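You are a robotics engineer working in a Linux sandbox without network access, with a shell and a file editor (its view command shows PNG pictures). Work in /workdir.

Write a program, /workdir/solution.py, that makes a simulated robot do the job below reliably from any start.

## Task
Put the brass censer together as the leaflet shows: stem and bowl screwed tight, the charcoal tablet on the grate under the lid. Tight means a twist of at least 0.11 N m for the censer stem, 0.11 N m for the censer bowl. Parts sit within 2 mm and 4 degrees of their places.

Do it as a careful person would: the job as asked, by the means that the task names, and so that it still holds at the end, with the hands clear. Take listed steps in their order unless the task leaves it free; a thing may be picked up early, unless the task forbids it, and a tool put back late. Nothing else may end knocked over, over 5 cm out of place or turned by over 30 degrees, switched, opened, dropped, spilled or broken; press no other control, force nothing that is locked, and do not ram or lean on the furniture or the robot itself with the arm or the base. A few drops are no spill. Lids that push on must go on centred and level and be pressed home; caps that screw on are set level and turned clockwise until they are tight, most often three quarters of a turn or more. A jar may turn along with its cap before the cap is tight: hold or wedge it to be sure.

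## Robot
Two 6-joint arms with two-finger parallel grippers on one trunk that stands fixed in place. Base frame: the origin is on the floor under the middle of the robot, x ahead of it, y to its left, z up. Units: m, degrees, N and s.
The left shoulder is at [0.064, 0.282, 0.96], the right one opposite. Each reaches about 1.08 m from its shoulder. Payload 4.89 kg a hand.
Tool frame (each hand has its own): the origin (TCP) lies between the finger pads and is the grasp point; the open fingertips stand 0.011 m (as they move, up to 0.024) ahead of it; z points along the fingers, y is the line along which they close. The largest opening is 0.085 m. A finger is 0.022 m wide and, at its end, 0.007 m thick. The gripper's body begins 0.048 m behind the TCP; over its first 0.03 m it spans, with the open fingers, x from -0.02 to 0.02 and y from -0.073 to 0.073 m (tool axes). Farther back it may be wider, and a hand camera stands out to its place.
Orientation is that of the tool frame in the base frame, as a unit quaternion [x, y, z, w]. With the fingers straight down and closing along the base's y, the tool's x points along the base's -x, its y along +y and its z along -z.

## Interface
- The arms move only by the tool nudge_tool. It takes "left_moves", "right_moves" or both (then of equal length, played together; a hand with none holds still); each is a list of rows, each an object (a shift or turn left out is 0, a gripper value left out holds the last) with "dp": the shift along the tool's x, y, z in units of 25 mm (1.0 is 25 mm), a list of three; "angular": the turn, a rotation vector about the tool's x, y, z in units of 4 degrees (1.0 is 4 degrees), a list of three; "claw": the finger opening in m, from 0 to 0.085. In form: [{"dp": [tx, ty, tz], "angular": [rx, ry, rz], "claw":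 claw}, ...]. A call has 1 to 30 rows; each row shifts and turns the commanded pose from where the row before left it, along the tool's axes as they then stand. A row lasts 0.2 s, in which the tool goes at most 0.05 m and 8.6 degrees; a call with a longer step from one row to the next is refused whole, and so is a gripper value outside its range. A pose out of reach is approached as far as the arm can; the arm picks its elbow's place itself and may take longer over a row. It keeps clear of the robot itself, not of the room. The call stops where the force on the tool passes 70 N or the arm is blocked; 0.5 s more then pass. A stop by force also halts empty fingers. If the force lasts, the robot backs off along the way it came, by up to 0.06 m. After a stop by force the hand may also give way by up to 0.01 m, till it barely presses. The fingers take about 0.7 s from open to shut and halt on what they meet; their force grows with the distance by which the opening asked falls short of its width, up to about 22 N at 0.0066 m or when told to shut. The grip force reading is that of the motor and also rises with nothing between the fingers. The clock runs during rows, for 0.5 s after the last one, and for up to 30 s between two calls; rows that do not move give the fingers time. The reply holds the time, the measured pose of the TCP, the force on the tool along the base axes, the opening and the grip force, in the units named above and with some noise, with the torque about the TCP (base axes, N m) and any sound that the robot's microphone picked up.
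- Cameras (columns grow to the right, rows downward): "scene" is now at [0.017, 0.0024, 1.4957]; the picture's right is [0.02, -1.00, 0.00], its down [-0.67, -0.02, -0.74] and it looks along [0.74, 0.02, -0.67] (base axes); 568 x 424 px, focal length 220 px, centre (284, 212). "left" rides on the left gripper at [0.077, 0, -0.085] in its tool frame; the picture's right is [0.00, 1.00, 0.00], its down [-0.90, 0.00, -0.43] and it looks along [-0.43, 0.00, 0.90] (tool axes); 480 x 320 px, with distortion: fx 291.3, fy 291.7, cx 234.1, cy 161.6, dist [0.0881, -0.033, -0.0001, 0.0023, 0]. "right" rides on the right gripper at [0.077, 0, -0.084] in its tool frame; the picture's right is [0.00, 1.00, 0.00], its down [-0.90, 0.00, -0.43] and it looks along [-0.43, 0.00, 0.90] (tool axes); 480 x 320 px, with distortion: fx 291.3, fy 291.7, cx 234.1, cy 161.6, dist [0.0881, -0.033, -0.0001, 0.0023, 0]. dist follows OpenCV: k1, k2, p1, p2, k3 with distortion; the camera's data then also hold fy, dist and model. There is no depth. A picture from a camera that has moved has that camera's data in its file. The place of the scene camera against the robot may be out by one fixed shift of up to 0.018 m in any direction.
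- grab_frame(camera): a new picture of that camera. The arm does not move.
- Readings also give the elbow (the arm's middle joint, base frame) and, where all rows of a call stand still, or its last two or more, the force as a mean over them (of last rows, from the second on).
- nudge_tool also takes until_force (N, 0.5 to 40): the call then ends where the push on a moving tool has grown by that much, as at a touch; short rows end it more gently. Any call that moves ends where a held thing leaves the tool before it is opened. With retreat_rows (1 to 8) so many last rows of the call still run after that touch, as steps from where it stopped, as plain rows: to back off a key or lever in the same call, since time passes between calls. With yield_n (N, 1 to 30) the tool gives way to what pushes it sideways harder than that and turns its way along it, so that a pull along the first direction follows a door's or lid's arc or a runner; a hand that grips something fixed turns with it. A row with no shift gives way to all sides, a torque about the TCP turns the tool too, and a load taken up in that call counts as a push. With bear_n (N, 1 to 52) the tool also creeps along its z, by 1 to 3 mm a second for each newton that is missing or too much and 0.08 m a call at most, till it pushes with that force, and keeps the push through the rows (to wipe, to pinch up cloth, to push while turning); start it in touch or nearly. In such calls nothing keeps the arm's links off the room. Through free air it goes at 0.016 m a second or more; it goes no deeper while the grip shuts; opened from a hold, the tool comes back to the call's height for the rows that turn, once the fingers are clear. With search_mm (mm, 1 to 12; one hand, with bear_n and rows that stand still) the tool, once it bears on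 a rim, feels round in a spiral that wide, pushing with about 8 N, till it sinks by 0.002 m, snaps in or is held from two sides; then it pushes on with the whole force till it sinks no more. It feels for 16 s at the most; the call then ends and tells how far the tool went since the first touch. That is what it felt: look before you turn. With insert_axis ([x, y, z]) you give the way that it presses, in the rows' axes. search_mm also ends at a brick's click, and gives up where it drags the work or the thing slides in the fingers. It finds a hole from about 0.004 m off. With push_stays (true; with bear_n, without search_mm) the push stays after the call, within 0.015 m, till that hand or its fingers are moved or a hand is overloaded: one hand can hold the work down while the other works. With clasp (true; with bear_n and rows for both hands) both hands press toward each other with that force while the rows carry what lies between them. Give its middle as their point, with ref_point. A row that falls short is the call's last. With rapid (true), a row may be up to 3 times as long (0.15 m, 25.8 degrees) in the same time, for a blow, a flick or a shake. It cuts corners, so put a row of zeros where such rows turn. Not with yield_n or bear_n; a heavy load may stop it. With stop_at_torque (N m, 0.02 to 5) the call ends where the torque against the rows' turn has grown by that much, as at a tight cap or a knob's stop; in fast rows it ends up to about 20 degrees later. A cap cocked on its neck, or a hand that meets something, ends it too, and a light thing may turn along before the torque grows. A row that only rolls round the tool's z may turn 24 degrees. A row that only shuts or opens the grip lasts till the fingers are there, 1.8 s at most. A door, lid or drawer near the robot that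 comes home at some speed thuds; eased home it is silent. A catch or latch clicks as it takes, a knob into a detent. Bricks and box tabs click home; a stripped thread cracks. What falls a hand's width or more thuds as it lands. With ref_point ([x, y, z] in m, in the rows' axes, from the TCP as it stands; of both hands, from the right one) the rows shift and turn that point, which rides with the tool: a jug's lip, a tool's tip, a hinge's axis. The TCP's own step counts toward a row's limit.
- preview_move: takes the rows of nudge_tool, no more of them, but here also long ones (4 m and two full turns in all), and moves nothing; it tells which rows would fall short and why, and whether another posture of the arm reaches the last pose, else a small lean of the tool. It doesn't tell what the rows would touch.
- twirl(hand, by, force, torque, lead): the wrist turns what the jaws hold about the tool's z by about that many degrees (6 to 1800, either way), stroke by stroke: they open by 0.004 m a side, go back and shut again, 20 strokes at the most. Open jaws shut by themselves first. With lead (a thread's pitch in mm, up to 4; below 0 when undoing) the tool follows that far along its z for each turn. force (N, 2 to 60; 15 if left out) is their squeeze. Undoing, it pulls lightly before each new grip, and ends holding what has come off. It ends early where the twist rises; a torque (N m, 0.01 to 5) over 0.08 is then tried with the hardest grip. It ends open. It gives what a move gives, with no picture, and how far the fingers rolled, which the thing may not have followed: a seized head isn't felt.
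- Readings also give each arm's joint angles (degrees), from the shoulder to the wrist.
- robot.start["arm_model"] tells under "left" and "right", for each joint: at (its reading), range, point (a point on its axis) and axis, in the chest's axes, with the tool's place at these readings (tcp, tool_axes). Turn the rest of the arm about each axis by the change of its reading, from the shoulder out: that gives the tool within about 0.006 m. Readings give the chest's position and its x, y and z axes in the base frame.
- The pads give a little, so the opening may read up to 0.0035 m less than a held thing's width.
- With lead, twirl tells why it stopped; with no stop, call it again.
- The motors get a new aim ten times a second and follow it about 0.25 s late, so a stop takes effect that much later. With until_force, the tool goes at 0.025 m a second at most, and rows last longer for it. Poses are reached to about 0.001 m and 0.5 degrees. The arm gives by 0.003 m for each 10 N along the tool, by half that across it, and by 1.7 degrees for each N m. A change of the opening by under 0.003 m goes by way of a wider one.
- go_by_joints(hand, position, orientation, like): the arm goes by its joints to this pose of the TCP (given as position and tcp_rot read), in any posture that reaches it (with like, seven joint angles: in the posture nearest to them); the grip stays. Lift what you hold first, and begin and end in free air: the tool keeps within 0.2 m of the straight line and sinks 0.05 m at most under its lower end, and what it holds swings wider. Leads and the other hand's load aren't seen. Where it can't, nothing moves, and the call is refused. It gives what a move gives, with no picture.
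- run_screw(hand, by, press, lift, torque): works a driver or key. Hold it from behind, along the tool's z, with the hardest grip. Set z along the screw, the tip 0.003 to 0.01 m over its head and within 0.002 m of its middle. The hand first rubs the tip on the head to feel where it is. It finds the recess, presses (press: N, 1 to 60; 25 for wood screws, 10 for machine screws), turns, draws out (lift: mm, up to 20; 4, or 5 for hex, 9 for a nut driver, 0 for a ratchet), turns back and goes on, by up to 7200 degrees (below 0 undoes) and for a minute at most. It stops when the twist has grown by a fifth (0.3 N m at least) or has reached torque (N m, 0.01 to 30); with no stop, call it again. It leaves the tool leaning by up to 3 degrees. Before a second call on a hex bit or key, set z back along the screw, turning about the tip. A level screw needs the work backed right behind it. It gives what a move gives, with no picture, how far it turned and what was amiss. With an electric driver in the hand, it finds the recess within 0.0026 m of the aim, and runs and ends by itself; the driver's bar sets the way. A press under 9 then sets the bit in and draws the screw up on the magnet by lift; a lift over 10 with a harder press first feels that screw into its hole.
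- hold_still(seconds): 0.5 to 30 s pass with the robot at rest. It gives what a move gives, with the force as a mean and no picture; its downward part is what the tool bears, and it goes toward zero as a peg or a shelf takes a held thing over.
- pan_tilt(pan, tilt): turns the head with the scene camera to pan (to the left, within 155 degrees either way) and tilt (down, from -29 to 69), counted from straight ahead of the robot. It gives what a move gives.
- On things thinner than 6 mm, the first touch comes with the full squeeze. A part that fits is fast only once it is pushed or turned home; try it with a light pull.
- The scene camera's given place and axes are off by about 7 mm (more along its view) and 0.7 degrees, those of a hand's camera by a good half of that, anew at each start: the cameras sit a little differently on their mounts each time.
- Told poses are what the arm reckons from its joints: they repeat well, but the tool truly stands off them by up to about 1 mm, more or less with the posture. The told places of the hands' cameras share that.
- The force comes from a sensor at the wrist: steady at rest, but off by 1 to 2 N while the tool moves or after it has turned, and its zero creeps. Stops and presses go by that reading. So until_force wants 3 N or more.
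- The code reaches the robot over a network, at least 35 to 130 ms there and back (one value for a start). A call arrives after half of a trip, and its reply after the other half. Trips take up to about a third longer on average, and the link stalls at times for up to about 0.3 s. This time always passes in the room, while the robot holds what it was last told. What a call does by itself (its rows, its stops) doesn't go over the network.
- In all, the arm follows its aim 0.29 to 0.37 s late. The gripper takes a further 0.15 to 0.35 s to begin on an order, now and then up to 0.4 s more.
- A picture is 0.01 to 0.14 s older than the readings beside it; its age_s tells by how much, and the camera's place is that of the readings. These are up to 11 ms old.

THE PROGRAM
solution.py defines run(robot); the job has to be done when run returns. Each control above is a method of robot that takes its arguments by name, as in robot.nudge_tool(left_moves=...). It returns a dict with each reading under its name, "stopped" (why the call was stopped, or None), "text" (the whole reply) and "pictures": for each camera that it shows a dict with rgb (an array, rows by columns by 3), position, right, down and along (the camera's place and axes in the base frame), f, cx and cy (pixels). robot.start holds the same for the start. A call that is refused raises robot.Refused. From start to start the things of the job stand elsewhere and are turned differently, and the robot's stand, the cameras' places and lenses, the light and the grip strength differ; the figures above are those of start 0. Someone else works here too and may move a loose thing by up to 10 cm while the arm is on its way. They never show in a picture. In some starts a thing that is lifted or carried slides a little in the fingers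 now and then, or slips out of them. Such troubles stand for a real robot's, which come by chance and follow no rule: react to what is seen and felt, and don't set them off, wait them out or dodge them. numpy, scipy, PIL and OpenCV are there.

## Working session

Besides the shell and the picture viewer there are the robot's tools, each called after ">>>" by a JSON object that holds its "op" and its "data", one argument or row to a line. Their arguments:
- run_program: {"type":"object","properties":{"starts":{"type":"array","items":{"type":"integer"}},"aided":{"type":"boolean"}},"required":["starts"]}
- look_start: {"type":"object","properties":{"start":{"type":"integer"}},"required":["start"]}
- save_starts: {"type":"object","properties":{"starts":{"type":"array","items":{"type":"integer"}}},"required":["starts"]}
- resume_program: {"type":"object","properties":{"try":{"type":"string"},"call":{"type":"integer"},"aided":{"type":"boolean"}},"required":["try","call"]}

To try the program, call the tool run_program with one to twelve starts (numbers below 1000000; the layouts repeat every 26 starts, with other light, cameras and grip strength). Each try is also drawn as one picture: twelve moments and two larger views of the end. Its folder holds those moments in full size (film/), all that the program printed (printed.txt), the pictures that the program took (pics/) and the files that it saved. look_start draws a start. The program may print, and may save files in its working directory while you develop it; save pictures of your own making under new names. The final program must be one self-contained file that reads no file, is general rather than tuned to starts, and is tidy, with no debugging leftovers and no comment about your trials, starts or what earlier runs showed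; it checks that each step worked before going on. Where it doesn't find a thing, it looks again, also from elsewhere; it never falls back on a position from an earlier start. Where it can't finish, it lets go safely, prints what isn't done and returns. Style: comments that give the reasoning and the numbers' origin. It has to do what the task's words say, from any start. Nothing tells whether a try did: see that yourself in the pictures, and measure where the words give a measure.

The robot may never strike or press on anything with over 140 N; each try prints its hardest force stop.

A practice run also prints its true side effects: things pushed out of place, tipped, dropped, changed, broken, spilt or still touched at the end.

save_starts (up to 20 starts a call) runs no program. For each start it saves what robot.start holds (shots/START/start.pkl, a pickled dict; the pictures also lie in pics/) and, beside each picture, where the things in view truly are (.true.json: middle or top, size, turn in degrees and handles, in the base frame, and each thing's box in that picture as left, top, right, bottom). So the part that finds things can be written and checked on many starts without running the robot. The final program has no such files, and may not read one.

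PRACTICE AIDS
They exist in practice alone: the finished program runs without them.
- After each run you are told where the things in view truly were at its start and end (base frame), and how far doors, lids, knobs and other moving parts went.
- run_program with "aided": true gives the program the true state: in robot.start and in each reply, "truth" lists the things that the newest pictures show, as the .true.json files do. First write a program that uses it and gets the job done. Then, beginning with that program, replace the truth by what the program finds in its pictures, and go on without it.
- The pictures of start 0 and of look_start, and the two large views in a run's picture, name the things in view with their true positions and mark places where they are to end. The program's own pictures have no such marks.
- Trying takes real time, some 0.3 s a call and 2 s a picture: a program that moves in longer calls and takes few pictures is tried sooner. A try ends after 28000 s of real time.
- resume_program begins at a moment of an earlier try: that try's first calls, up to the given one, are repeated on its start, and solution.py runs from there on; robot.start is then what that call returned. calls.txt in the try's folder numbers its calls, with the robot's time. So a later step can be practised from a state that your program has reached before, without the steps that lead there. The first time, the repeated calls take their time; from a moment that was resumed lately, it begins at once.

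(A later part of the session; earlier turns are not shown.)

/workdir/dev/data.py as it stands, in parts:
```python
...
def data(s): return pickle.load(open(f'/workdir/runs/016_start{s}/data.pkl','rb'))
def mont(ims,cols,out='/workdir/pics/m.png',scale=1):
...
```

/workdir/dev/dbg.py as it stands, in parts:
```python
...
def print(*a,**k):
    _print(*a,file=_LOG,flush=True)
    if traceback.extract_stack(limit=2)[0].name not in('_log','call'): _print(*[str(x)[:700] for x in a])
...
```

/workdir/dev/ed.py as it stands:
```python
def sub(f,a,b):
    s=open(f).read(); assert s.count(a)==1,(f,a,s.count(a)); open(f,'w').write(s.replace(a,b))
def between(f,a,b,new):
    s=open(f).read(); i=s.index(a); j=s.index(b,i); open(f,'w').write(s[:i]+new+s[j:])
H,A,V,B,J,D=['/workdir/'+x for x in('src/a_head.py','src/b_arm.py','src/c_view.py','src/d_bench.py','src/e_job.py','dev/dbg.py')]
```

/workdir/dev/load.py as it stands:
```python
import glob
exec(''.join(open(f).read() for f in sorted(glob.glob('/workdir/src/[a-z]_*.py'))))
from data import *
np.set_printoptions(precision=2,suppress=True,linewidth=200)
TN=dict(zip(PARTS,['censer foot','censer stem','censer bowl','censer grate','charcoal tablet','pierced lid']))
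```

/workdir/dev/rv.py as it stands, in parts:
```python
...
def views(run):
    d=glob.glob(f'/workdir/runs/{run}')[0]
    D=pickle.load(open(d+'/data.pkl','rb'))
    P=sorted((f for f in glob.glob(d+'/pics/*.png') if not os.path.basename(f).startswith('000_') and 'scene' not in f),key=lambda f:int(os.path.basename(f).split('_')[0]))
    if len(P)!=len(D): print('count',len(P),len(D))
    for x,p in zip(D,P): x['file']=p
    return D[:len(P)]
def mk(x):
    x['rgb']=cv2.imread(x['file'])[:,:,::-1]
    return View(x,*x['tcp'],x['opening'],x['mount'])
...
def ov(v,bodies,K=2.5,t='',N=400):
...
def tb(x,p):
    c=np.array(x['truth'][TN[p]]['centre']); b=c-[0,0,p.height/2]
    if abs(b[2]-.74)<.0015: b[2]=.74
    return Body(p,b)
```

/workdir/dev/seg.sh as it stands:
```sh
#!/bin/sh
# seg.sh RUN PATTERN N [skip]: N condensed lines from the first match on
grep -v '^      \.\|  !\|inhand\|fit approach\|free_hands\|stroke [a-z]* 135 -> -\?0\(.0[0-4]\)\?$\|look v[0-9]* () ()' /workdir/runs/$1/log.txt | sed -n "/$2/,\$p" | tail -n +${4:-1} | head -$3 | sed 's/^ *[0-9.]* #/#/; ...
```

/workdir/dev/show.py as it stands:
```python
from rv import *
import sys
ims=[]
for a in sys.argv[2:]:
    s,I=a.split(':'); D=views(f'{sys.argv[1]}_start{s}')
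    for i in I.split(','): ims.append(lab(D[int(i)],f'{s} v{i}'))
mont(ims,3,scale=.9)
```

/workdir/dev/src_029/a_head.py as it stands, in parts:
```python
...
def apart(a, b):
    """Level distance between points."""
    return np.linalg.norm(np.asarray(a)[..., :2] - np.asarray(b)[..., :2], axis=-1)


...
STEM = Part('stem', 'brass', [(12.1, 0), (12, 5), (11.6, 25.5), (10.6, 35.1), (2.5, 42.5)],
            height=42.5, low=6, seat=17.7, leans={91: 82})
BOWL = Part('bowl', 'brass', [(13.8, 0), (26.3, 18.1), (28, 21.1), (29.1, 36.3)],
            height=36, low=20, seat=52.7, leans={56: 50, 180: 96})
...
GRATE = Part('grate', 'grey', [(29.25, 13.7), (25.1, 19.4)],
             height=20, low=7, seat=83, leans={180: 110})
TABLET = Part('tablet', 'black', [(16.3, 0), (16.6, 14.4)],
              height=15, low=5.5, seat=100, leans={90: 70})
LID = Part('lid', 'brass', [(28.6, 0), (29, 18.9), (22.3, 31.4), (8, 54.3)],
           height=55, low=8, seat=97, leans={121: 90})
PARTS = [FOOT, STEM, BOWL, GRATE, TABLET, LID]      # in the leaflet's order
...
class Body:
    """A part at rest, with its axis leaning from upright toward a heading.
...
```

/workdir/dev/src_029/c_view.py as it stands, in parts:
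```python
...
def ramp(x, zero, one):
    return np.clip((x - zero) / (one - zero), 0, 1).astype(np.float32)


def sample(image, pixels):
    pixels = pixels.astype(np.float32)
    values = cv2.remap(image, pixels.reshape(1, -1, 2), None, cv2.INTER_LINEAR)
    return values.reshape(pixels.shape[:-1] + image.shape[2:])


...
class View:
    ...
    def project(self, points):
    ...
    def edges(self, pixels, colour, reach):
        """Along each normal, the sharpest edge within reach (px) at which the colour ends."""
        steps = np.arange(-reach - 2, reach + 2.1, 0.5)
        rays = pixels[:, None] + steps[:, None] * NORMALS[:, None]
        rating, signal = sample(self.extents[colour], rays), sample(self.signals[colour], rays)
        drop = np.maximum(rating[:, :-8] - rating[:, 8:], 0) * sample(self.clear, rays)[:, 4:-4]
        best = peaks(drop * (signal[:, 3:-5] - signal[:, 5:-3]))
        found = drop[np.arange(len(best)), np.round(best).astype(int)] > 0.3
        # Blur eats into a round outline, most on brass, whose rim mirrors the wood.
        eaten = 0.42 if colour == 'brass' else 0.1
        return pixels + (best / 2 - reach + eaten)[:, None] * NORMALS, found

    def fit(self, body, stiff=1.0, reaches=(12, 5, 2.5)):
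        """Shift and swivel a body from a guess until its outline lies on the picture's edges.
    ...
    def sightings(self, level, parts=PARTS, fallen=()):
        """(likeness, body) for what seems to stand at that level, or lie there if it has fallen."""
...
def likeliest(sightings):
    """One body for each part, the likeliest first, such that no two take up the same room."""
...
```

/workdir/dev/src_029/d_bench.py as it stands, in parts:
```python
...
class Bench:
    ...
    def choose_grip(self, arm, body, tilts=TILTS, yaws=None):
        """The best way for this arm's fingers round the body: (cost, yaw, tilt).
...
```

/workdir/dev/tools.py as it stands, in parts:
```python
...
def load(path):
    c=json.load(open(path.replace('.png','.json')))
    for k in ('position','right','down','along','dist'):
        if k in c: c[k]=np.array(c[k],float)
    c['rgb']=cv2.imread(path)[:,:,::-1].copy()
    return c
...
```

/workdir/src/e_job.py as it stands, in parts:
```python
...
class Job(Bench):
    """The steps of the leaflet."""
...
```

View /workdir/pics/m.png

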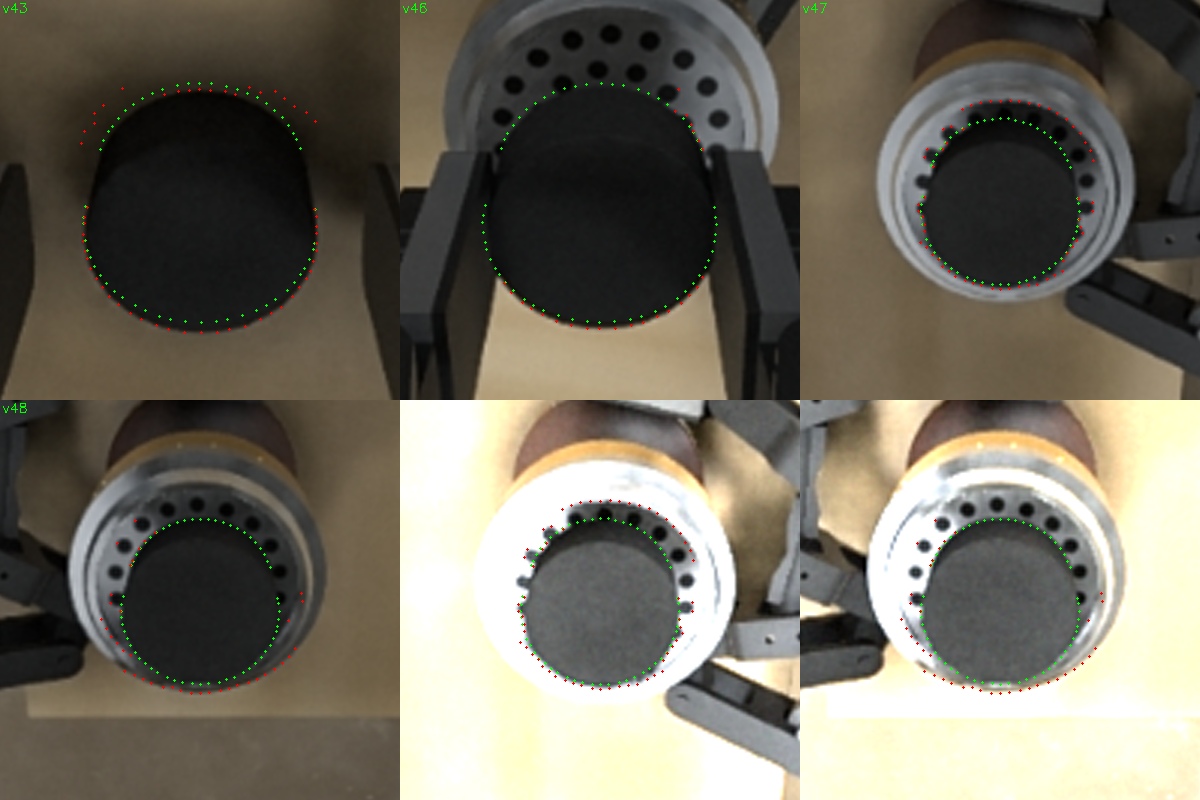

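```bash
cd /workdir; sh dev/seg.sh 029_start20 'Trying' 30 | grep -v 'lower'; grep 'lower' runs/029_start20/log.txt | awk '{printf "%.1f ", $NF*1000}'; echo; echo ......;  grep -v '^      \.\|  !\|free_hands' runs/029_start20/log.txt | sed -n '/>> add tablet/,$p' | head -75 | sed 's/^ *[0-9.]* #/#/; s/censer //; s/  */ /g' | cut -c1-120
```

```text
Trying again: the left arm did not arrive: stopped in row 4 (left hand): the held thing left the tool; the commanded pos
#26 look v8 (foot[736.3, -69.2, 740.7]) ()
#26 >> unhold 
#26 choose_site -> [635.0, 210.0, 740.8]
#28 look v9 (foot[735.9, -68.8, 740.8]) ()
#28 >> grip left foot[735.9, -68.9, 740.8] 
#30 fit grip v10 foot[735.9, -68.9, 740.8] d [0.1, 0.1, 0.3] 0.8
#34 fit check_load v11 foot[735.5, -69.3, 766.2] d [-0.0, -0.1, 0.0] 0.7857
#34 >> set_down left [635.0, 210.0, 740.8] 
#35 >> put_down left 
#39 look v12 (foot[635.9, 209.8, 740.9]) ()
#39 >> hold 
#45 stud foot[635.9, 209.8, 740.8] -> (foot[636.5, 209.7, 740.8] 0.8118)
#45 sight (0) -> [636.5, 209.7, 740.8]
#49 stud foot[636.5, 209.7, 740.8] -> (foot[636.5, 209.4, 740.8] 0.8653)
#51 stud foot[636.5, 209.7, 740.8] -> (foot[636.9, 210.2, 740.8] 0.7468)
#51 sight -> [636.7, 209.8, 740.8]
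#51 >> add stem 
#53 look v16 (stem[781.1, 122.5, 741.0]) ()
#53 >> grip left stem[781.1, 122.5, 741.0] 
#55 fit grip v17 stem[781.1, 122.5, 741.0] d [-0.1, -0.2, 0.1] 1
#59 truth stem [0.781, 0.123, 0.802] -62 0
#59 fit check_load v18 stem[780.6, 122.3, 782.5] d [-0.1, -0.1, -0.1] 0.9592
#61 fit check_load v19 stem[694.2, 209.2, 778.0] d [0.0, 0.0, -0.0] 1
#63 fit check_load v20 stem[636.8, 209.5, 777.7] d [-0.2, -0.6, -0.0] 0.9149
2.0 3.0 2.4 2.0 4.9 2.1 3.3 2.5 5.2 4.9 5.1 5.0 5.1 4.4 2.0 4.2 5.1 5.2 0.3 0.9 0.8 
......
#297 >> add tablet 
#299 look v43 (tablet[923.7, 133.5, 740.7]) ()
#299 fit approach v43 tablet[923.7, 133.5, 740.7] d [-0.2, -0.0, 0.5] 1
#299 >> grip left tablet[923.5, 133.5, 741.2] 
#301 fit grip v44 tablet[923.5, 133.5, 741.2] d [-0.1, -0.5, 0.1] 1
#304 inhand tablet [-0.6, -0.1, 0.6] 0
#305 truth charcoal tablet [0.924, 0.133, 0.761] 172 0
#305 fit check_load v45 tablet[923.4, 133.0, 755.1] d [0.3, 0.1, 0.0] 1
#306 inhand tablet [-0.6, 0.6, 6.1] 0
#307 fit check_load v46 tablet[696.3, 209.5, 856.6] d [-2.0, 0.3, -0.0] 0.5778
Trying again: the tablet slipped in the fingers.
#307 >> put_down left 
#308 inhand tablet [-0.5, 0.5, 5.8] 0
#309 inhand tablet [-0.8, 0.7, 5.1] 0
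#310 inhand tablet [-0.8, 0.8, 6.2] 0
#312 look v47 () ()
#314 look v48 (tablet[695.7, 209.4, 741.2]) ()
#316 fit sight v49 grate[635.3, 209.5, 824.2] d [-0.3, 0.3, -0.2] 0.8833
#318 fit sight v50 grate[635.3, 209.5, 824.2] d [-0.0, -0.2, 0.1] 0.8667
#318 sight -> [635.2, 209.6, 824.2]
#318 >> add tablet 
#320 look v51 () ()
#322 look v52 (tablet[696.0, 209.4, 741.0]) ()
#324 look v53 (tablet[696.3, 209.8, 741.2]) ()
#324 fit approach v53 tablet[696.3, 209.8, 741.2] d [0.1, 0.0, -0.2] 0.8167
#324 >> grip left tablet[696.4, 209.8, 741.0] 
#326 fit grip v54 tablet[696.4, 209.8, 741.0] d [-4.4, -3.4, 0.0] 0.2
#330 inhand tablet [-0.4, 0.5, 0.8] 0
#331 fit check_load v55 tablet[695.8, 209.5, 755.4] d [0.0, 0.0, 0.0] 0
Trying again: the tablet slipped in the fingers.
#331 >> put_down left 
#332 inhand tablet [-0.4, 0.5, 1.3] 0
#333 inhand tablet [-0.4, 0.5, 1.3] 0
#335 look v56 (tablet[695.6, 209.5, 740.8]) ()
#337 fit sight v57 grate[635.3, 209.5, 824.0] d [-0.4, 0.4, -0.2] 0.8667
#339 fit sight v58 grate[635.3, 209.5, 824.0] d [-0.0, 0.0, -0.0] 0.85
#339 sight -> [635.0, 209.8, 823.9]
#339 >> add tablet 
#341 look v59 () ()
#343 look v60 (tablet[695.1, 209.5, 740.9]) ()
#345 look v61 () ()
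#347 look v62 (tablet[695.1, 209.3, 740.9]) ()
#349 look v63 () ()
#351 look v64 (tablet[694.6, 209.4, 740.9]) ()
#353 look v65 () ()
#355 look v66 (tablet[694.6, 209.3, 740.8]) ()
#357 look v67 () ()
Trying again: the tablet is not where it was seen.
#361 look v68 (tablet[694.8, 209.4, 740.9]) ()
#363 truth foot [0.636, 0.21, 0.752] 120 0
#363 fit sight v69 grate[635.2, 209.7, 824.0] d [-0.4, 0.6, -0.3] 0.8667
#365 fit sight v70 grate[635.2, 209.7, 824.0] d [0.1, -0.0, -0.0] 0.8167
#365 sight -> [635.0, 210.0, 823.8]
#365 >> add tablet 
#367 look v71 () ()
#369 look v72 (tablet[695.2, 209.4, 740.9]) ()
#371 look v73 () ()
#373 look v74 (tablet[695.0, 209.4, 740.9]) ()
#375 look v75 () ()
#377 look v76 (tablet[694.7, 210.0, 740.9]) ()
#379 look v77 () ()
#381 look v78 (tablet[694.8, 209.6, 741.0]) ()
#383 truth bowl [0.636, 0.21, 0.811] -99 0
#383 look v79 () ()
Trying again: the tablet is not where it was seen.
#387 look v80 (tablet[694.9, 209.3, 741.0]) ()
#389 fit sight v81 grate[635.1, 209.8, 824.0] d [0.0, 0.4, -0.2] 0.85
#391 fit sight v82 grate[635.1, 209.8, 824.0] d [0.2, -0.3, 0.2] 0.85
#391 sight -> [635.2, 209.9, 824.0]
#391 >> add tablet 
#393 look v83 () ()
#395 look v84 (tablet[695.0, 209.3, 740.9]) ()
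#397 look v85 () ()
#399 look v86 (tablet[694.7, 209.6, 740.9]) ()
#401 truth bowl [0.635, 0.21, 0.811] -99 0
```

```bash
cd /workdir/dev; python show.py 029 20:14,15,20,51,52,55; cd ..; sed -n '/fit check_load v20/,$p' runs/029_start20/log.txt | grep -v '  !' | head -32 | cut -c1-110; grep 'truth censer foot' runs/029_start20/log.txt | head -8
```

```text
 128.0 #63   fit check_load v20 stem[636.8, 209.5, 777.7] d [-0.2, -0.6, -0.0] 0.9149
      . 64 l 4 [0.637, 0.2099, 0.7985] 84.7 [-0.5, -0.4, -1.2] 0.02 0.0227 25.6
 129.6 #64    inhand stem [-0.4, -0.1, 3.0] 0
      . 65 l 14 [0.6369, 0.2097, 0.7943] 84.7 [-0.1, 0.0, 0.6] 0.0 0.0227 26.2
 131.8 #65    inhand stem [-0.6, -0.0, 2.8] 0
 131.8 #65 lower [636.7, 209.8, 766.0] 0.0035 -> 0.001997
      . 66 l 3 [0.6367, 0.2099, 0.7953] 84.7 [0.3, 0.0, -1.3] 0.0 0.0227 25.8
 133.1 #66    inhand stem [-0.5, -0.4, 2.8] 0
 133.1 #66 lower [636.7, 209.8, 766.0] 0.0035 -> 0.002998
      . 67 l 2 [0.6375, 0.2102, 0.7993] 84.7 [-0.1, 0.2, -1.4] 0.0 0.0227 25.5
 134.1 #67    inhand stem [-0.2, -0.6, 2.8] 0
      . 68 l 14 [0.6374, 0.21, 0.7947] 84.7 [-0.1, -0.3, 0.2] 0.0 0.0227 25.6
 136.3 #68    inhand stem [-0.2, 0.3, 3.2] 0
 136.3 #68 lower [637.6, 209.8, 766.0] 0.0035 -> 0.002398
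      . 69 l 3 [0.6372, 0.2111, 0.7991] 84.6 [0.1, 0.2, -1.2] 0.0 0.0227 25.6
 137.6 #69    inhand stem [-0.1, 0.4, 2.6] 0
      . 70 l 14 [0.6367, 0.2104, 0.7943] 84.7 [0.1, -0.3, 0.4] 0.01 0.0227 25.1
 139.5 #70    inhand stem [-0.8, 0.0, 2.8] 0
 139.5 #70 lower [637.2, 210.6, 766.0] 0.0035 -> 0.001998
      . 71 l 3 [0.6357, 0.2104, 0.7989] 84.7 [-0.3, 0.6, -1.0] 0.0 0.0227 25.9
 140.8 #71    inhand stem [0.0, -0.5, 2.4] 0
      . 72 l 2 [0.6357, 0.2104, 0.7989] 84.7 [-0.4, 0.3, -1.2] 0.0 0.0227 25.2
 141.8 #72    inhand stem [0.0, -0.5, 2.4] 0
      . 73 l 2 [0.6366, 0.2113, 0.7997] 84.6 [-0.5, 0.2, -1.1] -0.01 0.0227 25.4
 142.9 #73    inhand stem [-1.1, -0.3, 3.2] 0
      . 74 l 2 [0.6367, 0.2105, 0.7989] 84.6 [0.0, 0.3, -1.1] -0.01 0.0227 26.0
 144.0 #74    inhand stem [-0.9, -0.3, 2.4] 0
      . 75 l 2 [0.6359, 0.2103, 0.7989] 84.7 [0.3, 0.3, -1.2] -0.01 0.0227 25.8
 145.0 #75    inhand stem [-0.0, -0.2, 2.4] 0
      . 76 l 2 [0.6356, 0.2114, 0.799] 84.6 [-0.1, 0.1, -1.1] -0.01 0.0227 25.4
 146.1 #76    inhand stem [-0.0, -0.6, 2.5] 0
      . 77 l 14 [0.6357, 0.2112, 0.7972] 84.6 [0.2, 0.4, 0.5] 0.0 0.0227 25.4
 714.2 #363    truth censer foot [0.636, 0.21, 0.752] 120 0
 898.7 #431    truth censer foot [0.635, 0.21, 0.752] 121 0
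 920.9 #441    truth censer foot [0.635, 0.21, 0.752] 121 0
 937.7 #447    truth censer foot [0.635, 0.21, 0.753] 121 0
 944.4 #449    truth censer foot [0.635, 0.21, 0.752] 121 0
 956.2 #453    truth censer foot [0.635, 0.21, 0.753] 121 0
 973.3 #459    truth censer foot [0.635, 0.21, 0.752] 121 0
 979.9 #461    truth censer foot [0.635, 0.21, 0.752] 121 0
```

View /workdir/pics/m.png

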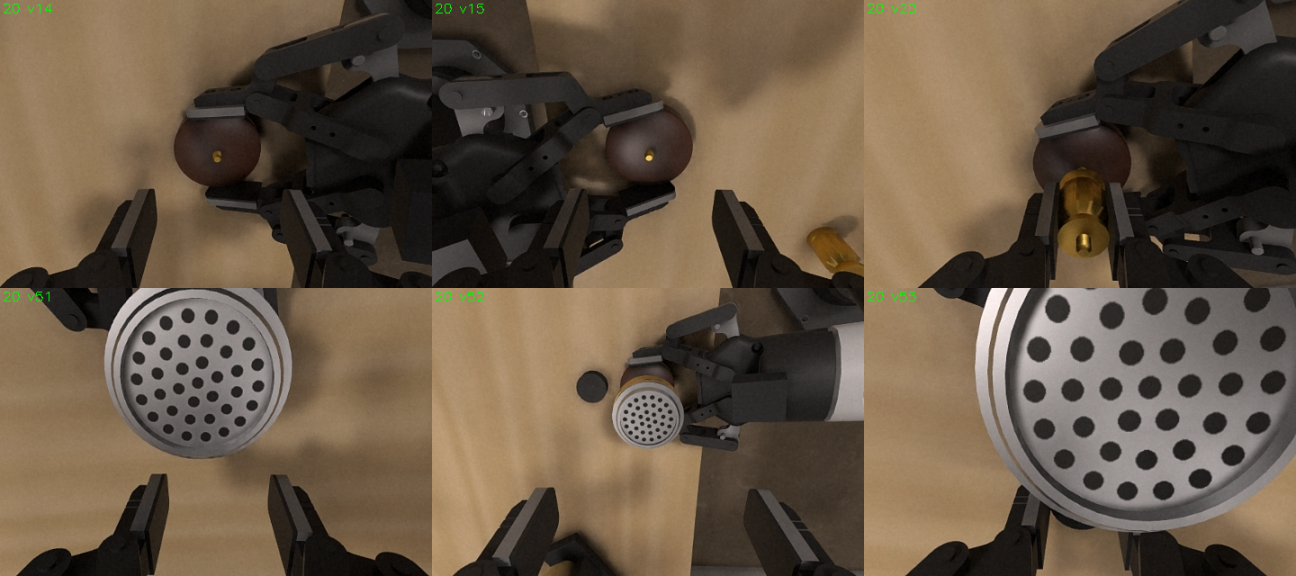

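```bash
cd /workdir; for s in 9 22 23 25; do echo == $s; grep -v '^      \.\|  !\|free_hands\|inhand' runs/029_start$s/log.txt | grep -A3 'left the tool' | grep -v 'Trying\|^--' | sed 's/^ *[0-9.]* #/#/; s/censer //; s/  */ /g' | cut -c1-90 | grep 'look\|truth'; done; for p in stem bowl grate tablet lid; do echo -n "$p: "; cat runs/02[1-9]*/log.txt | awk -v p=$p '/>> add/{c=$5} / lower /{if(c==p) printf "%.1f ", $NF*1000}'; echo; done; grep -B14 'does not go down' runs/029_start23/log.txt | cut -c1-110
```

```text
== 9
#246 look v41 (tablet[813.6, 51.7, 738.6]) ()
== 22
#27 look v9 (bowl[941.9, 74.7, 741.2] L56 H77) ()
== 23
#177 look v35 (bowl[862.5, 336.1, 740.9]) ()
#179 look v36 (bowl[862.8, 335.7, 740.2]) ()
#267 look v46 () ()
#269 look v47 () ()
#271 look v48 () ()
#311 look v61 () ()
#313 look v62 () ()
#315 look v63 () ()
== 25
#161 look v27 (bowl[765.7, 57.6, 741.3]) ()
#163 look v28 (bowl[766.1, 57.9, 740.9]) ()
#249 look v38 (grate[720.3, -47.8, 740.6]) ()
#251 look v39 (grate[720.3, -47.8, 740.6]) ()
#306 look v55 (lid[963.4, -172.2, 739.4]) ()
#325 look v61 () ()
#327 look v62 () ()
#329 look v63 (lid[814.3, -5.5, 739.2]) ()
stem: 3.7 1.3 0.4 1.0 0.6 0.8 0.7 0.5 1.1 1.1 0.7 1.2 0.6 0.7 0.3 0.9 1.1 0.7 0.6 0.6 0.8 1.1 1.1 0.7 2.0 3.1 1.3 1.3 0.6 0.9 0.5 0.6 1.0 1.0 2.0 3.0 2.4 2.0 4.9 2.1 3.3 2.5 5.2 4.9 5.1 5.0 5.1 4.4 2.0 4.2 5.1 5.2 0.3 0.8 3.8 1.0 1.4 1.0 0.5 0.9 
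bowl: -0.0 0.5 0.2 0.7 0.7 0.4 0.3 0.7 0.1 0.6 0.2 0.6 0.1 0.0 1.4 0.6 0.4 0.2 0.5 0.5 0.6 0.2 1.2 0.2 0.2 0.5 0.2 0.7 1.1 0.5 0.9 0.5 0.6 0.4 0.3 0.2 0.4 
grate: -0.0 -0.1 0.5 -0.1 0.2 0.3 0.2 0.0 4.2 0.2 0.5 0.0 -0.2 -0.5 -0.3 -0.2 -0.2 -0.4 -0.2 -0.0 -0.1 -0.0 0.4 0.3 -0.1 0.5 0.8 0.3 -0.0 0.1 0.3 -0.1 -0.2 
tablet: -0.1 -0.2 0.1 -0.3 0.1 -0.3 -0.0 -0.2 0.7 0.4 0.4 0.2 0.5 0.6 0.3 0.0 0.5 0.3 0.1 0.3 -0.3 -0.2 -0.2 0.2 0.1 -0.0 -0.4 0.1 0.1 -0.1 -0.7 0.0 0.4 0.5 0.7 0.2 0.3 1.4 0.1 0.0 0.5 
lid: 0.2 0.1 0.1 0.1 0.1 6.4 -0.2 0.3 20.2 19.9 19.9 0.1 -0.2 0.0 0.2 0.2 0.1 -0.0 -0.1 0.4 0.0 0.0 0.1 -0.1 0.0 -0.2 -0.1 0.7 0.5 0.5 0.3 0.6 0.5 0.9 0.3 2.1 0.3 0.5 0.1 0.6 0.6 0.6 4.0 1.8 1.2 0.2 0.1 0.4 
 820.6 #394    inhand lid [0.0, -0.3, 2.9] 1
 820.6 #395   fit check_load v90 lid[684.1, 98.3, 866.4] d [-0.8, 0.4, -0.0] 0.6061
      . 396 l 4 [0.6843, 0.0982, 0.8855] 0.0 [0.2, -0.2, -0.1] 0.0 0.0577 26.5
 822.2 #396    inhand lid [0.0, -0.5, 3.2] 1
      . 397 l 2 [0.6852, 0.0984, 0.8852] -0.1 [-0.4, -0.1, 0.1] 0.0 0.0577 27.2
 823.2 #397    inhand lid [0.2, 0.3, 2.9] 1
      . 398 l 2 [0.6852, 0.0972, 0.8849] 0.0 [-0.8, 0.2, 0.0] 0.01 0.0577 26.8
 824.3 #398    inhand lid [-0.0, -0.5, 2.6] 1
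      . 399 l 2 [0.6853, 0.0983, 0.8857] -0.1 [-0.1, -0.1, -0.4] 0.01 0.0577 26.7
 825.4 #399    inhand lid [0.3, 0.3, 3.4] 1
      . 400 l 28 [0.6855, 0.0978, 0.8682] -0.1 [0.3, 0.3, 0.8] 0.0 0.0577 26.9
 830.4 #400    ! {stopped:stopped in row 22 (left hand): the force on the tool changed by as much as }
 830.4 #400    inhand lid [0.3, -0.1, 2.9] 0
 830.4 #400 lower [685.1, 97.9, 854.4] 0.018 -> 0.004004
Trying again: the lid does not go down to its seat.
```

```bash
cd /workdir; sed -n '/stroke bowl 8/,$p' runs/029_start18/log.txt | grep -v '^      \.\|  !\|free_hands\|look\|stroke\|>> grip\|approach' | sed 's/^ *[0-9.]* #/#/; s/censer //; s/  */ /g' | cut -c1-90 | head -52; cd dev; cat > t1.py <<'E'
from rv import *
for d in sorted(glob.glob('/workdir/runs/02[2389]_*')):
    D=pickle.load(open(d+'/data.pkl','rb')); T=D[-1]['truth']
    c=np.array([T[TN[p]]['centre'] for p in PARTS])*1000
    if c[5,2]>860: print(d[-11:],np.round(c[2:,:2]-c[2,:2]).astype(int)[1:].tolist(),end='; ')
E
python t1.py
```

```text
#269 fit sight v41 bowl[730.0, 131.7, 792.7] d [-0.3, -0.3, 0.3] 0.9833
#271 fit sight v42 bowl[730.0, 131.7, 792.7] d [-0.8, 0.3, 0.6] 0.95
#271 sight -> [729.4, 131.7, 793.2]
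#271 >> add grate 
#275 fit grip v44 grate[739.4, -39.5, 739.6] d [0.9, -0.4, -0.1] 0.9833
#279 inhand grate [0.7, 0.6, -1.2] 0
#280 fit check_load v45 grate[740.4, -39.9, 756.8] d [0.2, -0.1, -0.0] 0.9512
#281 inhand grate [0.8, -0.3, -0.5] 0
#282 fit check_load v46 grate[803.8, 133.1, 840.5] d [0.2, -0.1, 0.0] 0.9286
#283 inhand grate [0.5, 0.6, -0.9] 0
#284 fit check_load v47 grate[729.4, 132.3, 840.1] d [0.2, -0.1, 0.0] 0.9512
#285 inhand grate [0.2, 0.6, -0.7] 0
#286 inhand grate [0.3, 0.5, -0.6] 0
#287 inhand grate [0.3, 0.4, -0.7] 0
#288 inhand grate [-0.1, 0.6, -0.8] 0
#289 inhand grate [0.2, 0.7, -0.8] 0
#290 inhand grate [0.1, 0.6, -1.0] 0
#291 inhand grate [0.7, 0.8, -0.5] 0
#291 lower [729.4, 131.7, 828.3] 0.0057 -> -5.236e-05
#292 inhand grate [0.6, 0.8, -0.4] 0
#295 fit sight v48 grate[729.4, 131.7, 822.6] d [-0.7, 1.1, 1.5] 0.9333
#297 fit sight v49 grate[729.4, 131.7, 822.6] d [-0.7, 0.4, 0.8] 0.9
#297 sight -> [728.7, 132.4, 823.7]
#297 >> add tablet 
#301 fit grip v51 tablet[878.8, 140.9, 738.8] d [0.9, -0.3, 0.5] 0.8833
#304 inhand tablet [-0.2, 0.4, -0.7] 0
#305 fit check_load v52 tablet[879.8, 140.6, 753.8] d [-0.1, 0.1, 0.0] 0.8889
#306 inhand tablet [0.8, 0.4, -0.7] 0
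#307 fit check_load v53 tablet[790.7, 133.4, 853.9] d [-0.0, 0.0, 0.0] 1
#308 inhand tablet [0.4, 0.7, -0.9] 0
#309 fit check_load v54 tablet[729.3, 133.2, 853.7] d [-0.1, -0.1, 0.0] 0.7111
#310 inhand tablet [0.4, 0.6, -1.0] 0
#311 inhand tablet [0.5, 0.7, -0.8] 0
#312 inhand tablet [0.0, 0.8, -1.3] 0
#312 lower [729.0, 132.0, 841.8] 0.003 -> 0.0004533
#313 inhand tablet [1.0, 0.6, -1.2] 0
#316 fit sight v55 tablet[729.0, 132.0, 838.8] d [-0.9, 0.3, 0.1] 0.7333
#318 fit sight v56 tablet[729.0, 132.0, 838.8] d [-1.0, 0.3, 0.4] 0.8167
#318 sight -> [728.1, 132.3, 839.0]
#318 >> add lid 
#322 fit grip v58 lid[967.3, 23.6, 739.7] d [-0.3, 0.3, 0.0] 0.9333
#325 inhand lid [0.4, -0.3, 0.1] 0
#326 fit check_load v59 lid[967.5, 24.1, 791.4] d [-0.3, 0.1, -0.0] 0.898
#327 inhand lid [0.0, 0.5, -0.3] 1
#328 truth pierced lid [0.804, 0.134, 0.894] 32 0
#328 fit check_load v60 lid[803.8, 133.5, 866.2] d [0.1, -0.1, -0.0] 0.7917
#329 inhand lid [-0.1, 0.5, 0.2] 1
#330 fit check_load v61 lid[728.8, 133.5, 865.7] d [0.3, -0.1, -0.0] 0.9375
#331 inhand lid [0.7, 0.2, -0.2] 1
#332 inhand lid [0.1, 0.1, 0.6] 1
#333 inhand lid [0.0, 0.2, 0.4] 1
#334 inhand lid [-0.3, 0.5, -0.3] 0
022_start13 [[-1, 0], [0, 1], [0, 1]]; /022_start5 [[0, 0], [-1, 1], [0, 1]]; /022_start7 [[0, -1], [0, 0], [0, -1]]; /022_start8 [[-1, 0], [0, 0], [0, -1]]; 023_start15 [[-1, 0], [-1, 0], [-1, -1]]; /023_start2 [[0, -1], [-1, 0], [-1, -1]]; /023_start3 [[0, 1], [0, 0], [1, 0]]; /023_start7 [[1, 1], [1, 0], [1, 0]]; 028_start10 [[0, 0], [0, 0], [0, 0]]; 028_start11 [[0, 0], [0, 0], [0, 0]]; 028_start12 [[0, 0], [-1, 0], [0, 0]]; 029_start17 [[0, 0], [-1, 0], [0, 0]]; 029_start18 [[-1, 1], [-2, 1], [-1, 0]]; 029_start19 [[0, 0], [0, 0], [-1, 0]]; 029_start21 [[0, 0], [0, -1], [0, 0]]; 029_start23 [[-1, 0], [-1, 0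], [0, 0]]; 029_start24 [[0, 0], [0, 0], [-1, 0]]; 029_start25 [[0, 0], [0, 0], [0, 0]]; /029_start4 [[0, 0], [0, 0], [1, 0]]; /029_start9 [[-1, -1], [-1, -1], [-1, 0]]; 
```

```bash
cd /workdir/dev; cat p2.py | head -30; cat > p5.py <<'E'
from load import *
class R: start=pickle.load(open('/workdir/shots/0/start.pkl','rb'))
j=Job(R())
class T:
    height=.74; from_clutter=None
    def at(s,g,p): return np.ones(p.shape[:-1])
j.table=T()
for part,lean in((BOWL,56),(STEM,91)):
  for x,y in((.85,.05),(.9,.05),(.94,.07),(.98,0),(1.0,.2),(1.03,.1)):
    s=''
    for h in range(0,180,10):
        b=Body(part,np.array([x,y,.74]),lean,h)
        c=min(j.choose_grip(a,b,(0,15,-15,30,-30,45,-45,-55)) for a in j.arms)
        s+='%4s'%('.' if c[0]==np.inf else c[2])
    print(part.name,x,y,s)
E
python p5.py
```

```text
from load import *
from lay import layout
class R: pass
class FT:
    height=.74; from_clutter=None
    def at(s,g,p): return np.ones(p.shape[:-1])
import inspect
src=open('/workdir/src/d_bench.py').read().replace('range(-150, 151, 15)','range(-165, 166, 15)'); exec(src)
for s in range(26):
    r=R(); r.start=pickle.load(open(f'/workdir/shots/{s}/start.pkl','rb')); b=Bench(r); b.table=FT(); T=layout(s)
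    b.loose={p:Body(p,np.array([*T[TN[p]][:2],.74])) for p in PARTS if TN[p] in T}
    out=[]
    for p,body in b.loose.items():
        best=[]
        for tl in ((0,10,20,30,38,45),(0,-10,-20,-30,-40,-50)):
            c=[b.choose_grip(a,body,tl) for a in b.arms]; i=int(c[1]<c[0]); best.append((c[i],b.arms[i]))
        if best[0][0][2]: out.append(p.name[:2]+' '+'/'.join('%s%d,%d,%d'%(a.name[0],c[0],c[1]-a.heading(body.base),c[2]) for c,a in best))
    print(s,' '.join(out))
bowl 0.85 0.05    0   0   0   0   0   0   0   0   0   0   0   0   0   0   0   0   0   0
bowl 0.9 0.05   15  15  15  15  15  15  15  15  15  15  15  15  15  15  15  15  15  15
bowl 0.94 0.07   15  15  15  15  30  30  30  45  45  30  15  15  15  15  15  15  15  15
bowl 0.98 0   30  30  30  30  30  30  45  45 -55   . -55  45  45  30  30  30  30  30
bowl 1.0 0.2   15  15  15  30  30  30   .   .   .   .  45  30  30  15  15  15  15  15
bowl 1.03 0.1   30  45  45   .   .   .   .   .   .   .   .   .  45  45  30  30  30  30
stem 0.85 0.05    0   0   0   0   0   0   0   0   0   0   0   0   0   0   0   0   0   0
stem 0.9 0.05   15  15  15  15  15  15  15  15  15  15  15  15  15  15  15  15  15  15
stem 0.94 0.07   15  15  15  15  15  30  30  45  45  30  15  15  15  15  15  15  15  15
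stem 0.98 0   30  30  30  30  30  30  30  45 -55   . -55  45  30  30  30  30  30  30
stem 1.0 0.2   15  15  15  30  30  30   .   .   .   .  45  30  30  15  15  15  15  15
stem 1.03 0.1   30  45  45   .   .   .   .   .   .   .   .   .  45  45  30  30  30  30
```

```bash
cd /workdir/dev; cat > v15.py <<'E'
from rv import *
import sys
S=[]
if not os.path.exists('/tmp/tab.pkl'):
    for d in sorted(glob.glob('/workdir/runs/02[123689]_*')):
        try: D=views(d.split('/')[-1])
        except Exception: continue
        n={}
        for x in D:
            t=x['truth'].get(TN[TABLET])
            if not t or t['tilt']>1: continue
            b=tb(x,TABLET); tcp=x['tcp'][0]
            if apart(b.base,tcp)>.05 or tcp[2]-b.base[2]>.11: continue
            k='load' if x['load']=='tablet' else 'sight' if 'sight' in x['who'] else 'grip' if 'grip' in x['who'] else 'hover' if 'approach' in x['who'] else None
            if x['load'] and k!='load' or x['truth'][TN[LID]]['centre'][2]>.8 or not k: continue
            if k in('grip','hover') and b.base[2]>.8: k+='A'
            if k=='load' and apart(b.base,x['truth'][TN[GRATE]]['centre'])<.01: k+='A'
            n[k]=n.get(k,0)+1
            if n[k]<=2: S.append((k,d[14:],x,b.base))
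    pickle.dump(S,open('/tmp/tab.pkl','wb'))
S=pickle.load(open('/tmp/tab.pkl','rb'))
R={}
for k,r,x,base in S:
    v=mk(x); out=[]
    if k[:4]=='load': base=v.tcp+v.tool@x['grasp']
    for off in ([0,0,0],[.002,0,0],[0,-.002,0],[-.003,.002,0])[:1 if k[:4]=='load' else 4]:
        b,s=v.fit(Body(TABLET,base+off),**(dict(stiff=10,reaches=(5,2.5)) if k[:4]=='load' else dict(stiff=3) if k[:4]=='grip' else {}))
        R.setdefault(k,[]).append([*((b.base-base)@v.tool*1000),s])
for k,a in R.items():
    a=np.array(a); print(k,len(a),'mean',a[:,:3].mean(0),'sd',a[:,:3].std(0),'max',abs(a[:,:3]).max(0),'share',np.percentile(a[:,3],[0,10,50]))
E
python v15.py; cat > /tmp/e.py <<'E'
import sys; sys.path.insert(0,'/workdir/dev')
from ed import *
sub(V,"""        drop = np.maximum(rating[:, :-8]""","""        if colour == 'black':       # a shaded grate is dark too, so go by the tablet's own darkness
            light = sample(self.light, rays)
            rating = np.minimum.accumulate(ramp(light - np.percentile(light[:, 0], 80), 0.7, 0), 1)
        drop = np.maximum(rating[:, :-8]""")
E
python /tmp/e.py; echo; python v15.py
```

```text
grip 176 mean [-0.08 -0.04 -0.18] sd [0.78 0.64 0.29] max [4.41 4.37 1.14] share [0.   0.75 0.95]
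loadA 32 mean [ 0.04 -0.06 -0.01] sd [0.64 0.1  0.01] max [3.45 0.51 0.03] share [0.   0.59 0.7 ]
sight 240 mean [-0.06 -0.05  0.12] sd [0.6  0.45 0.46] max [2.2  1.25 1.33] share [0.35 0.6  0.75]
hover 152 mean [0.08 0.16 0.18] sd [0.58 1.01 0.59] max [1.82 5.64 1.58] share [0.2  0.85 1.  ]
load 45 mean [0.01 0.01 0.  ] sd [0.36 0.07 0.09] max [1.98 0.26 0.48] share [0.58 0.9  1.  ]
hoverA 8 mean [-2.   -0.91 -0.41] sd [0.1  0.38 0.13] max [2.13 1.31 0.55] share [0.32 0.35 0.38]
gripA 8 mean [-0.64  0.07 -0.02] sd [0.2  0.35 0.  ] max [0.84 0.43 0.02] share [0.32 0.32 0.33]

grip 176 mean [-0.15 -0.01 -0.18] sd [0.66 0.5  0.27] max [2.64 2.41 1.03] share [0.   0.58 0.9 ]
loadA 32 mean [ 0.01 -0.03 -0.02] sd [0.41 0.05 0.01] max [2.1  0.16 0.04] share [0.   0.78 0.88]
sight 240 mean [ 0.02 -0.03  0.08] sd [0.53 0.42 0.48] max [1.14 1.25 1.37] share [0.5  0.6  0.75]
hover 152 mean [ 0.22 -0.01 -0.2 ] sd [0.58 0.5  0.43] max [3.22 1.99 1.14] share [0.   0.82 1.  ]
load 45 mean [0.01 0.   0.  ] sd [0.36 0.08 0.1 ] max [1.97 0.32 0.58] share [0.58 0.87 1.  ]
hoverA 8 mean [ 0.88  0.56 -0.76] sd [0.18 0.38 0.23] max [1.06 0.98 0.99] share [0.57 0.57 0.62]
gripA 8 mean [-0.04  0.03 -0.42] sd [0.2  0.36 0.01] max [0.24 0.4  0.43] share [0.83 0.83 0.86]
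```

```bash
cd /workdir/dev; cp ../src/c_view.py /tmp/cv.py; for p in "80), 0.5, 0" "80), 1.0, 0" "60), 0.7, 0" "60), 0.9, 0.1"; do sed "s/80), 0.7, 0/$p/" /tmp/cv.py > ../src/c_view.py; echo "$p"; python v15.py | head -4 | cut -c1-110; done; cp /tmp/cv.py ../src/c_view.py; cat > v16.py <<'E'
from rv import *
S=pickle.load(open('/tmp/tab.pkl','rb')); L=[]
for k,r,x,base in S:
    v=mk(x)
    if k[:4]=='load': base=v.tcp+v.tool@x['grasp']
    b,s=v.fit(Body(TABLET,base),**(dict(stiff=10,reaches=(5,2.5)) if k[:4]=='load' else dict(stiff=3) if k[:4]=='grip' else {}))
    L.append((s,k,r,x,b))
ims=[]
for s,k,r,x,b in sorted(L,key=lambda l:l[0])[:12]:
    v=mk(x); v.rgb=255*(v.rgb/255)**.6; ims.append(ov(v,[b],K=2.5,N=300,t=f'{k} {r} {s:.2f}'))
mont(ims,4)
E
python v16.py
```

```text
80), 0.5, 0
grip 176 mean [-0.14 -0.01 -0.17] sd [0.64 0.51 0.28] max [2.64 2.41 0.93] share [0.   0.68 0.92]
loadA 32 mean [ 0.02 -0.02 -0.02] sd [0.41 0.05 0.01] max [2.1  0.17 0.04] share [0.   0.8  0.89]
sight 240 mean [-0.   -0.03  0.15] sd [0.54 0.43 0.5 ] max [1.14 1.26 1.44] share [0.6  0.65 0.77]
hover 152 mean [ 0.15 -0.01 -0.08] sd [0.59 0.5  0.48] max [3.22 1.99 1.42] share [0.   0.85 1.  ]
80), 1.0, 0
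grip 176 mean [-0.15 -0.01 -0.21] sd [0.7  0.5  0.29] max [2.64 2.41 1.68] share [0.   0.57 0.88]
loadA 32 mean [ 0.02 -0.05 -0.02] sd [0.54 0.1  0.01] max [2.83 0.51 0.04] share [0.   0.71 0.86]
sight 240 mean [ 0.02 -0.04  0.01] sd [0.55 0.42 0.44] max [1.26 1.22 1.2 ] share [0.4  0.58 0.73]
hover 152 mean [ 0.25 -0.01 -0.28] sd [0.59 0.5  0.39] max [3.22 1.99 1.14] share [0.   0.79 1.  ]
60), 0.7, 0
grip 176 mean [-0.14 -0.01 -0.15] sd [0.63 0.51 0.29] max [2.64 2.41 0.88] share [0.   0.67 0.93]
loadA 32 mean [ 0.02 -0.02 -0.01] sd [0.41 0.06 0.02] max [2.1  0.15 0.04] share [0.   0.76 0.89]
sight 240 mean [ 0.02 -0.03  0.12] sd [0.53 0.42 0.49] max [1.14 1.25 1.41] share [0.57 0.63 0.77]
hover 152 mean [ 0.18 -0.01 -0.12] sd [0.58 0.5  0.47] max [3.22 1.99 1.3 ] share [0.   0.83 1.  ]
60), 0.9, 0.1
grip 176 mean [-0.17 -0.01 -0.16] sd [0.67 0.5  0.29] max [2.64 2.41 0.91] share [0.   0.57 0.9 ]
loadA 32 mean [ 0.01 -0.03 -0.02] sd [0.41 0.05 0.01] max [2.11 0.15 0.04] share [0.   0.79 0.89]
sight 240 mean [ 0.04 -0.04 -0.03] sd [0.54 0.42 0.43] max [1.27 1.24 1.17] share [0.42 0.6  0.72]
hover 152 mean [ 0.25 -0.01 -0.27] sd [0.59 0.5  0.41] max [3.22 1.99 1.14] share [0.   0.82 1.  ]
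```

View /workdir/pics/m.png

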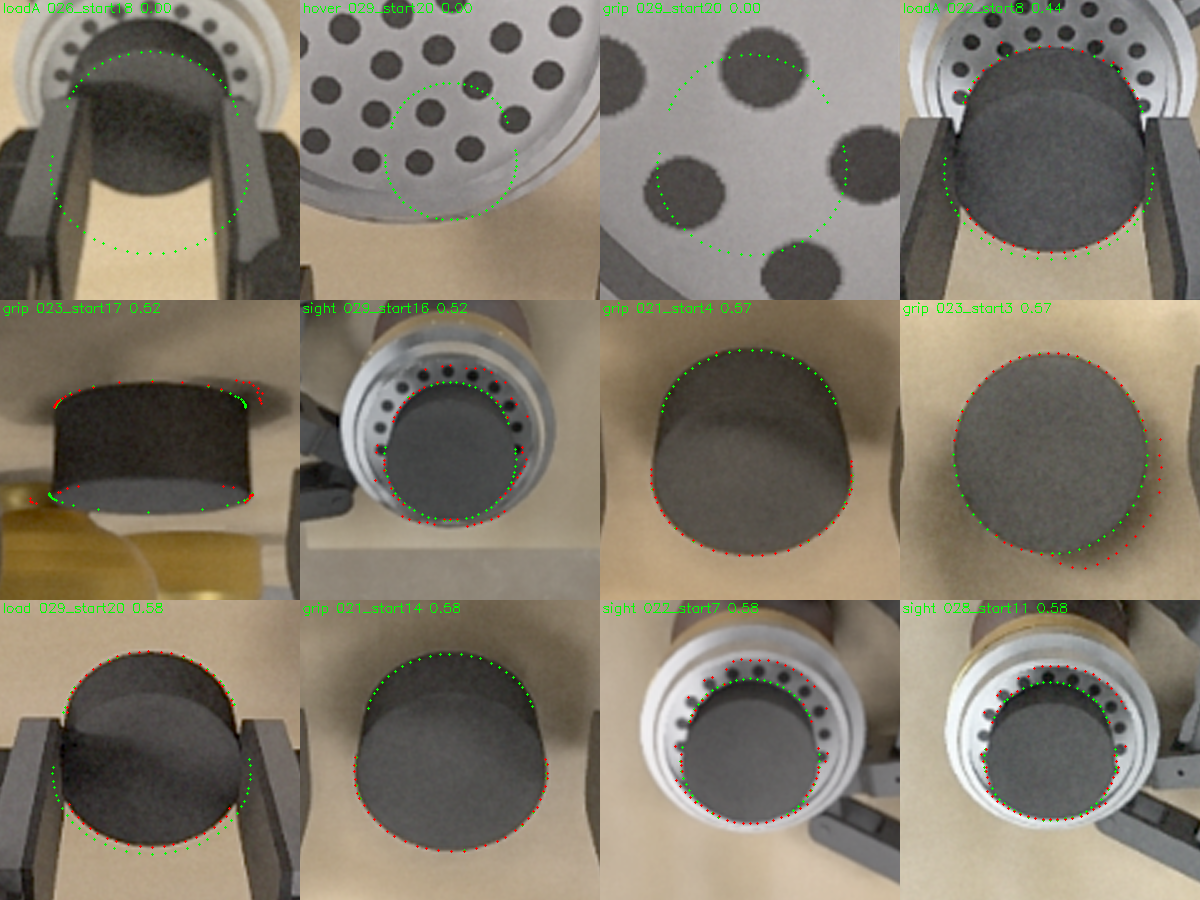

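```bash
cd /workdir/dev; for p in "light[:, :1], 0.6, 0" "np.minimum.accumulate(light, 1), 0.7, 0.1" "np.median(light[:, 0]), 0.5, 0"; do sed "s/np.percentile(light\[:, 0\], 80), 0.7, 0/$p/" /tmp/cv.py > ../src/c_view.py; echo "$p"; python v15.py | head -5 | cut -c1-110; done
```

```text
light[:, :1], 0.6, 0
grip 176 mean [-0.03 -0.05 -0.12] sd [0.89 0.55 0.35] max [4.93 2.38 1.08] share [0.13 0.91 0.98]
loadA 32 mean [ 0.   -0.05 -0.01] sd [0.42 0.06 0.02] max [2.09 0.17 0.07] share [0.   0.86 0.91]
sight 240 mean [-0.11 -0.03  0.26] sd [0.54 0.43 0.56] max [1.2  1.3  1.59] share [0.67 0.8  0.87]
hover 152 mean [0.1  0.06 0.03] sd [0.56 0.82 0.53] max [1.99 5.78 1.59] share [0.   0.83 1.  ]
load 45 mean [ 0.   -0.02  0.02] sd [0.38 0.07 0.13] max [1.96 0.3  0.76] share [0.58 0.96 1.  ]
np.minimum.accumulate(light, 1), 0.7, 0.1
grip 176 mean [-0.02 -0.05 -0.17] sd [0.8  0.69 0.32] max [4.78 4.31 0.87] share [0.   0.92 0.98]
loadA 32 mean [ 0.02 -0.05 -0.01] sd [0.42 0.05 0.02] max [2.12 0.17 0.04] share [0.   0.85 0.92]
sight 240 mean [-0.1  -0.02  0.13] sd [0.54 0.43 0.54] max [1.19 1.26 1.52] share [0.62 0.8  0.88]
hover 152 mean [ 0.16  0.14 -0.11] sd [0.54 1.03 0.48] max [1.57 5.85 1.29] share [0.22 0.95 1.  ]
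load 45 mean [ 0.02 -0.02  0.01] sd [0.37 0.07 0.11] max [1.97 0.25 0.64] share [0.58 0.94 1.  ]
np.median(light[:, 0]), 0.5, 0
grip 176 mean [-0.13 -0.   -0.09] sd [0.61 0.51 0.27] max [2.64 2.41 0.81] share [0.   0.65 0.91]
loadA 32 mean [ 0.03 -0.01 -0.  ] sd [0.41 0.07 0.02] max [2.07 0.16 0.05] share [0.   0.5  0.82]
sight 240 mean [-0.02 -0.03  0.22] sd [0.53 0.43 0.52] max [1.12 1.27 1.48] share [0.65 0.68 0.8 ]
hover 152 mean [ 0.12 -0.01  0.02] sd [0.59 0.51 0.52] max [3.22 1.99 1.56] share [0.   0.75 1.  ]
load 45 mean [ 0.   -0.01  0.02] sd [0.39 0.1  0.13] max [2.15 0.44 0.78] share [0.36 0.71 0.93]
```

```bash
cd /workdir/dev; cp /tmp/cv.py ../src/c_view.py; cat > /tmp/e.py <<'E'
import sys; sys.path.insert(0,'/workdir/dev')
from ed import *
sub(V,"""            rating = np.minimum.accumulate(ramp(light - np.percentile(light[:, 0], 80), 0.7, 0), 1)
""","""            rating = rating[:, :1] * np.minimum.accumulate(ramp(light - light[:, :1], 0.6, 0), 1)
""")
E
python /tmp/e.py; python v15.py | cut -c1-110; cat > v17.py <<'E'
# sightings in survey and look views against the truth
from rv import *
import sys
n=0; miss={}; bad=[]
for d in sorted(glob.glob(f'/workdir/runs/{sys.argv[1]}_*')):
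    D=views(d.split('/')[-1]); M={x['hand']:x['mount'] for x in D}
    for i,x in enumerate(D):
        if 'survey' not in x['who']: continue
        x['mount']=M[x['hand']]; v=mk(x); seen=likeliest(v.sightings(.74)); n+=1
        for p in PARTS:
            if TN[p] not in x['truth']: continue
            b=tb(x,p); vis=sample(v.clear,v.project(b.points)).mean()>.99
            if p in seen and apart(seen[p].base,b.base)>.015: bad.append((d[14:],i,p.name))
            if vis: miss.setdefault(p.name,[]).append(p not in seen)
print(n,{k:(sum(a),len(a)) for k,a in miss.items()},bad)
E
python v17.py '02[89]'
```

```text
grip 176 mean [-0.06 -0.05 -0.12] sd [0.83 0.56 0.35] max [4.79 3.28 1.08] share [0.   0.91 0.98]
loadA 32 mean [ 0.   -0.05 -0.01] sd [0.42 0.06 0.02] max [2.09 0.17 0.07] share [0.   0.86 0.91]
sight 240 mean [-0.11 -0.03  0.26] sd [0.54 0.43 0.56] max [1.2  1.3  1.59] share [0.67 0.8  0.87]
hover 152 mean [ 0.09 -0.    0.03] sd [0.59 0.5  0.53] max [3.22 1.99 1.59] share [0.  0.8 1. ]
load 45 mean [ 0.   -0.02  0.02] sd [0.38 0.07 0.13] max [1.97 0.3  0.76] share [0.58 0.96 1.  ]
hoverA 8 mean [ 0.92  0.6  -0.77] sd [0.25 0.45 0.12] max [1.2  1.07 0.89] share [0.68 0.68 0.73]
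gripA 8 mean [-0.02  0.01 -0.4 ] sd [0.23 0.37 0.03] max [0.25 0.38 0.43] share [0.9  0.9  0.91]
90 {'foot': (0, 38), 'stem': (0, 39), 'grate': (0, 37), 'tablet': (2, 42), 'lid': (0, 41), 'bowl': (0, 39)} [('029_start16', 3, 'bowl'), ('029_start24', 1, 'bowl'), ('029_start24', 3, 'bowl')]
```

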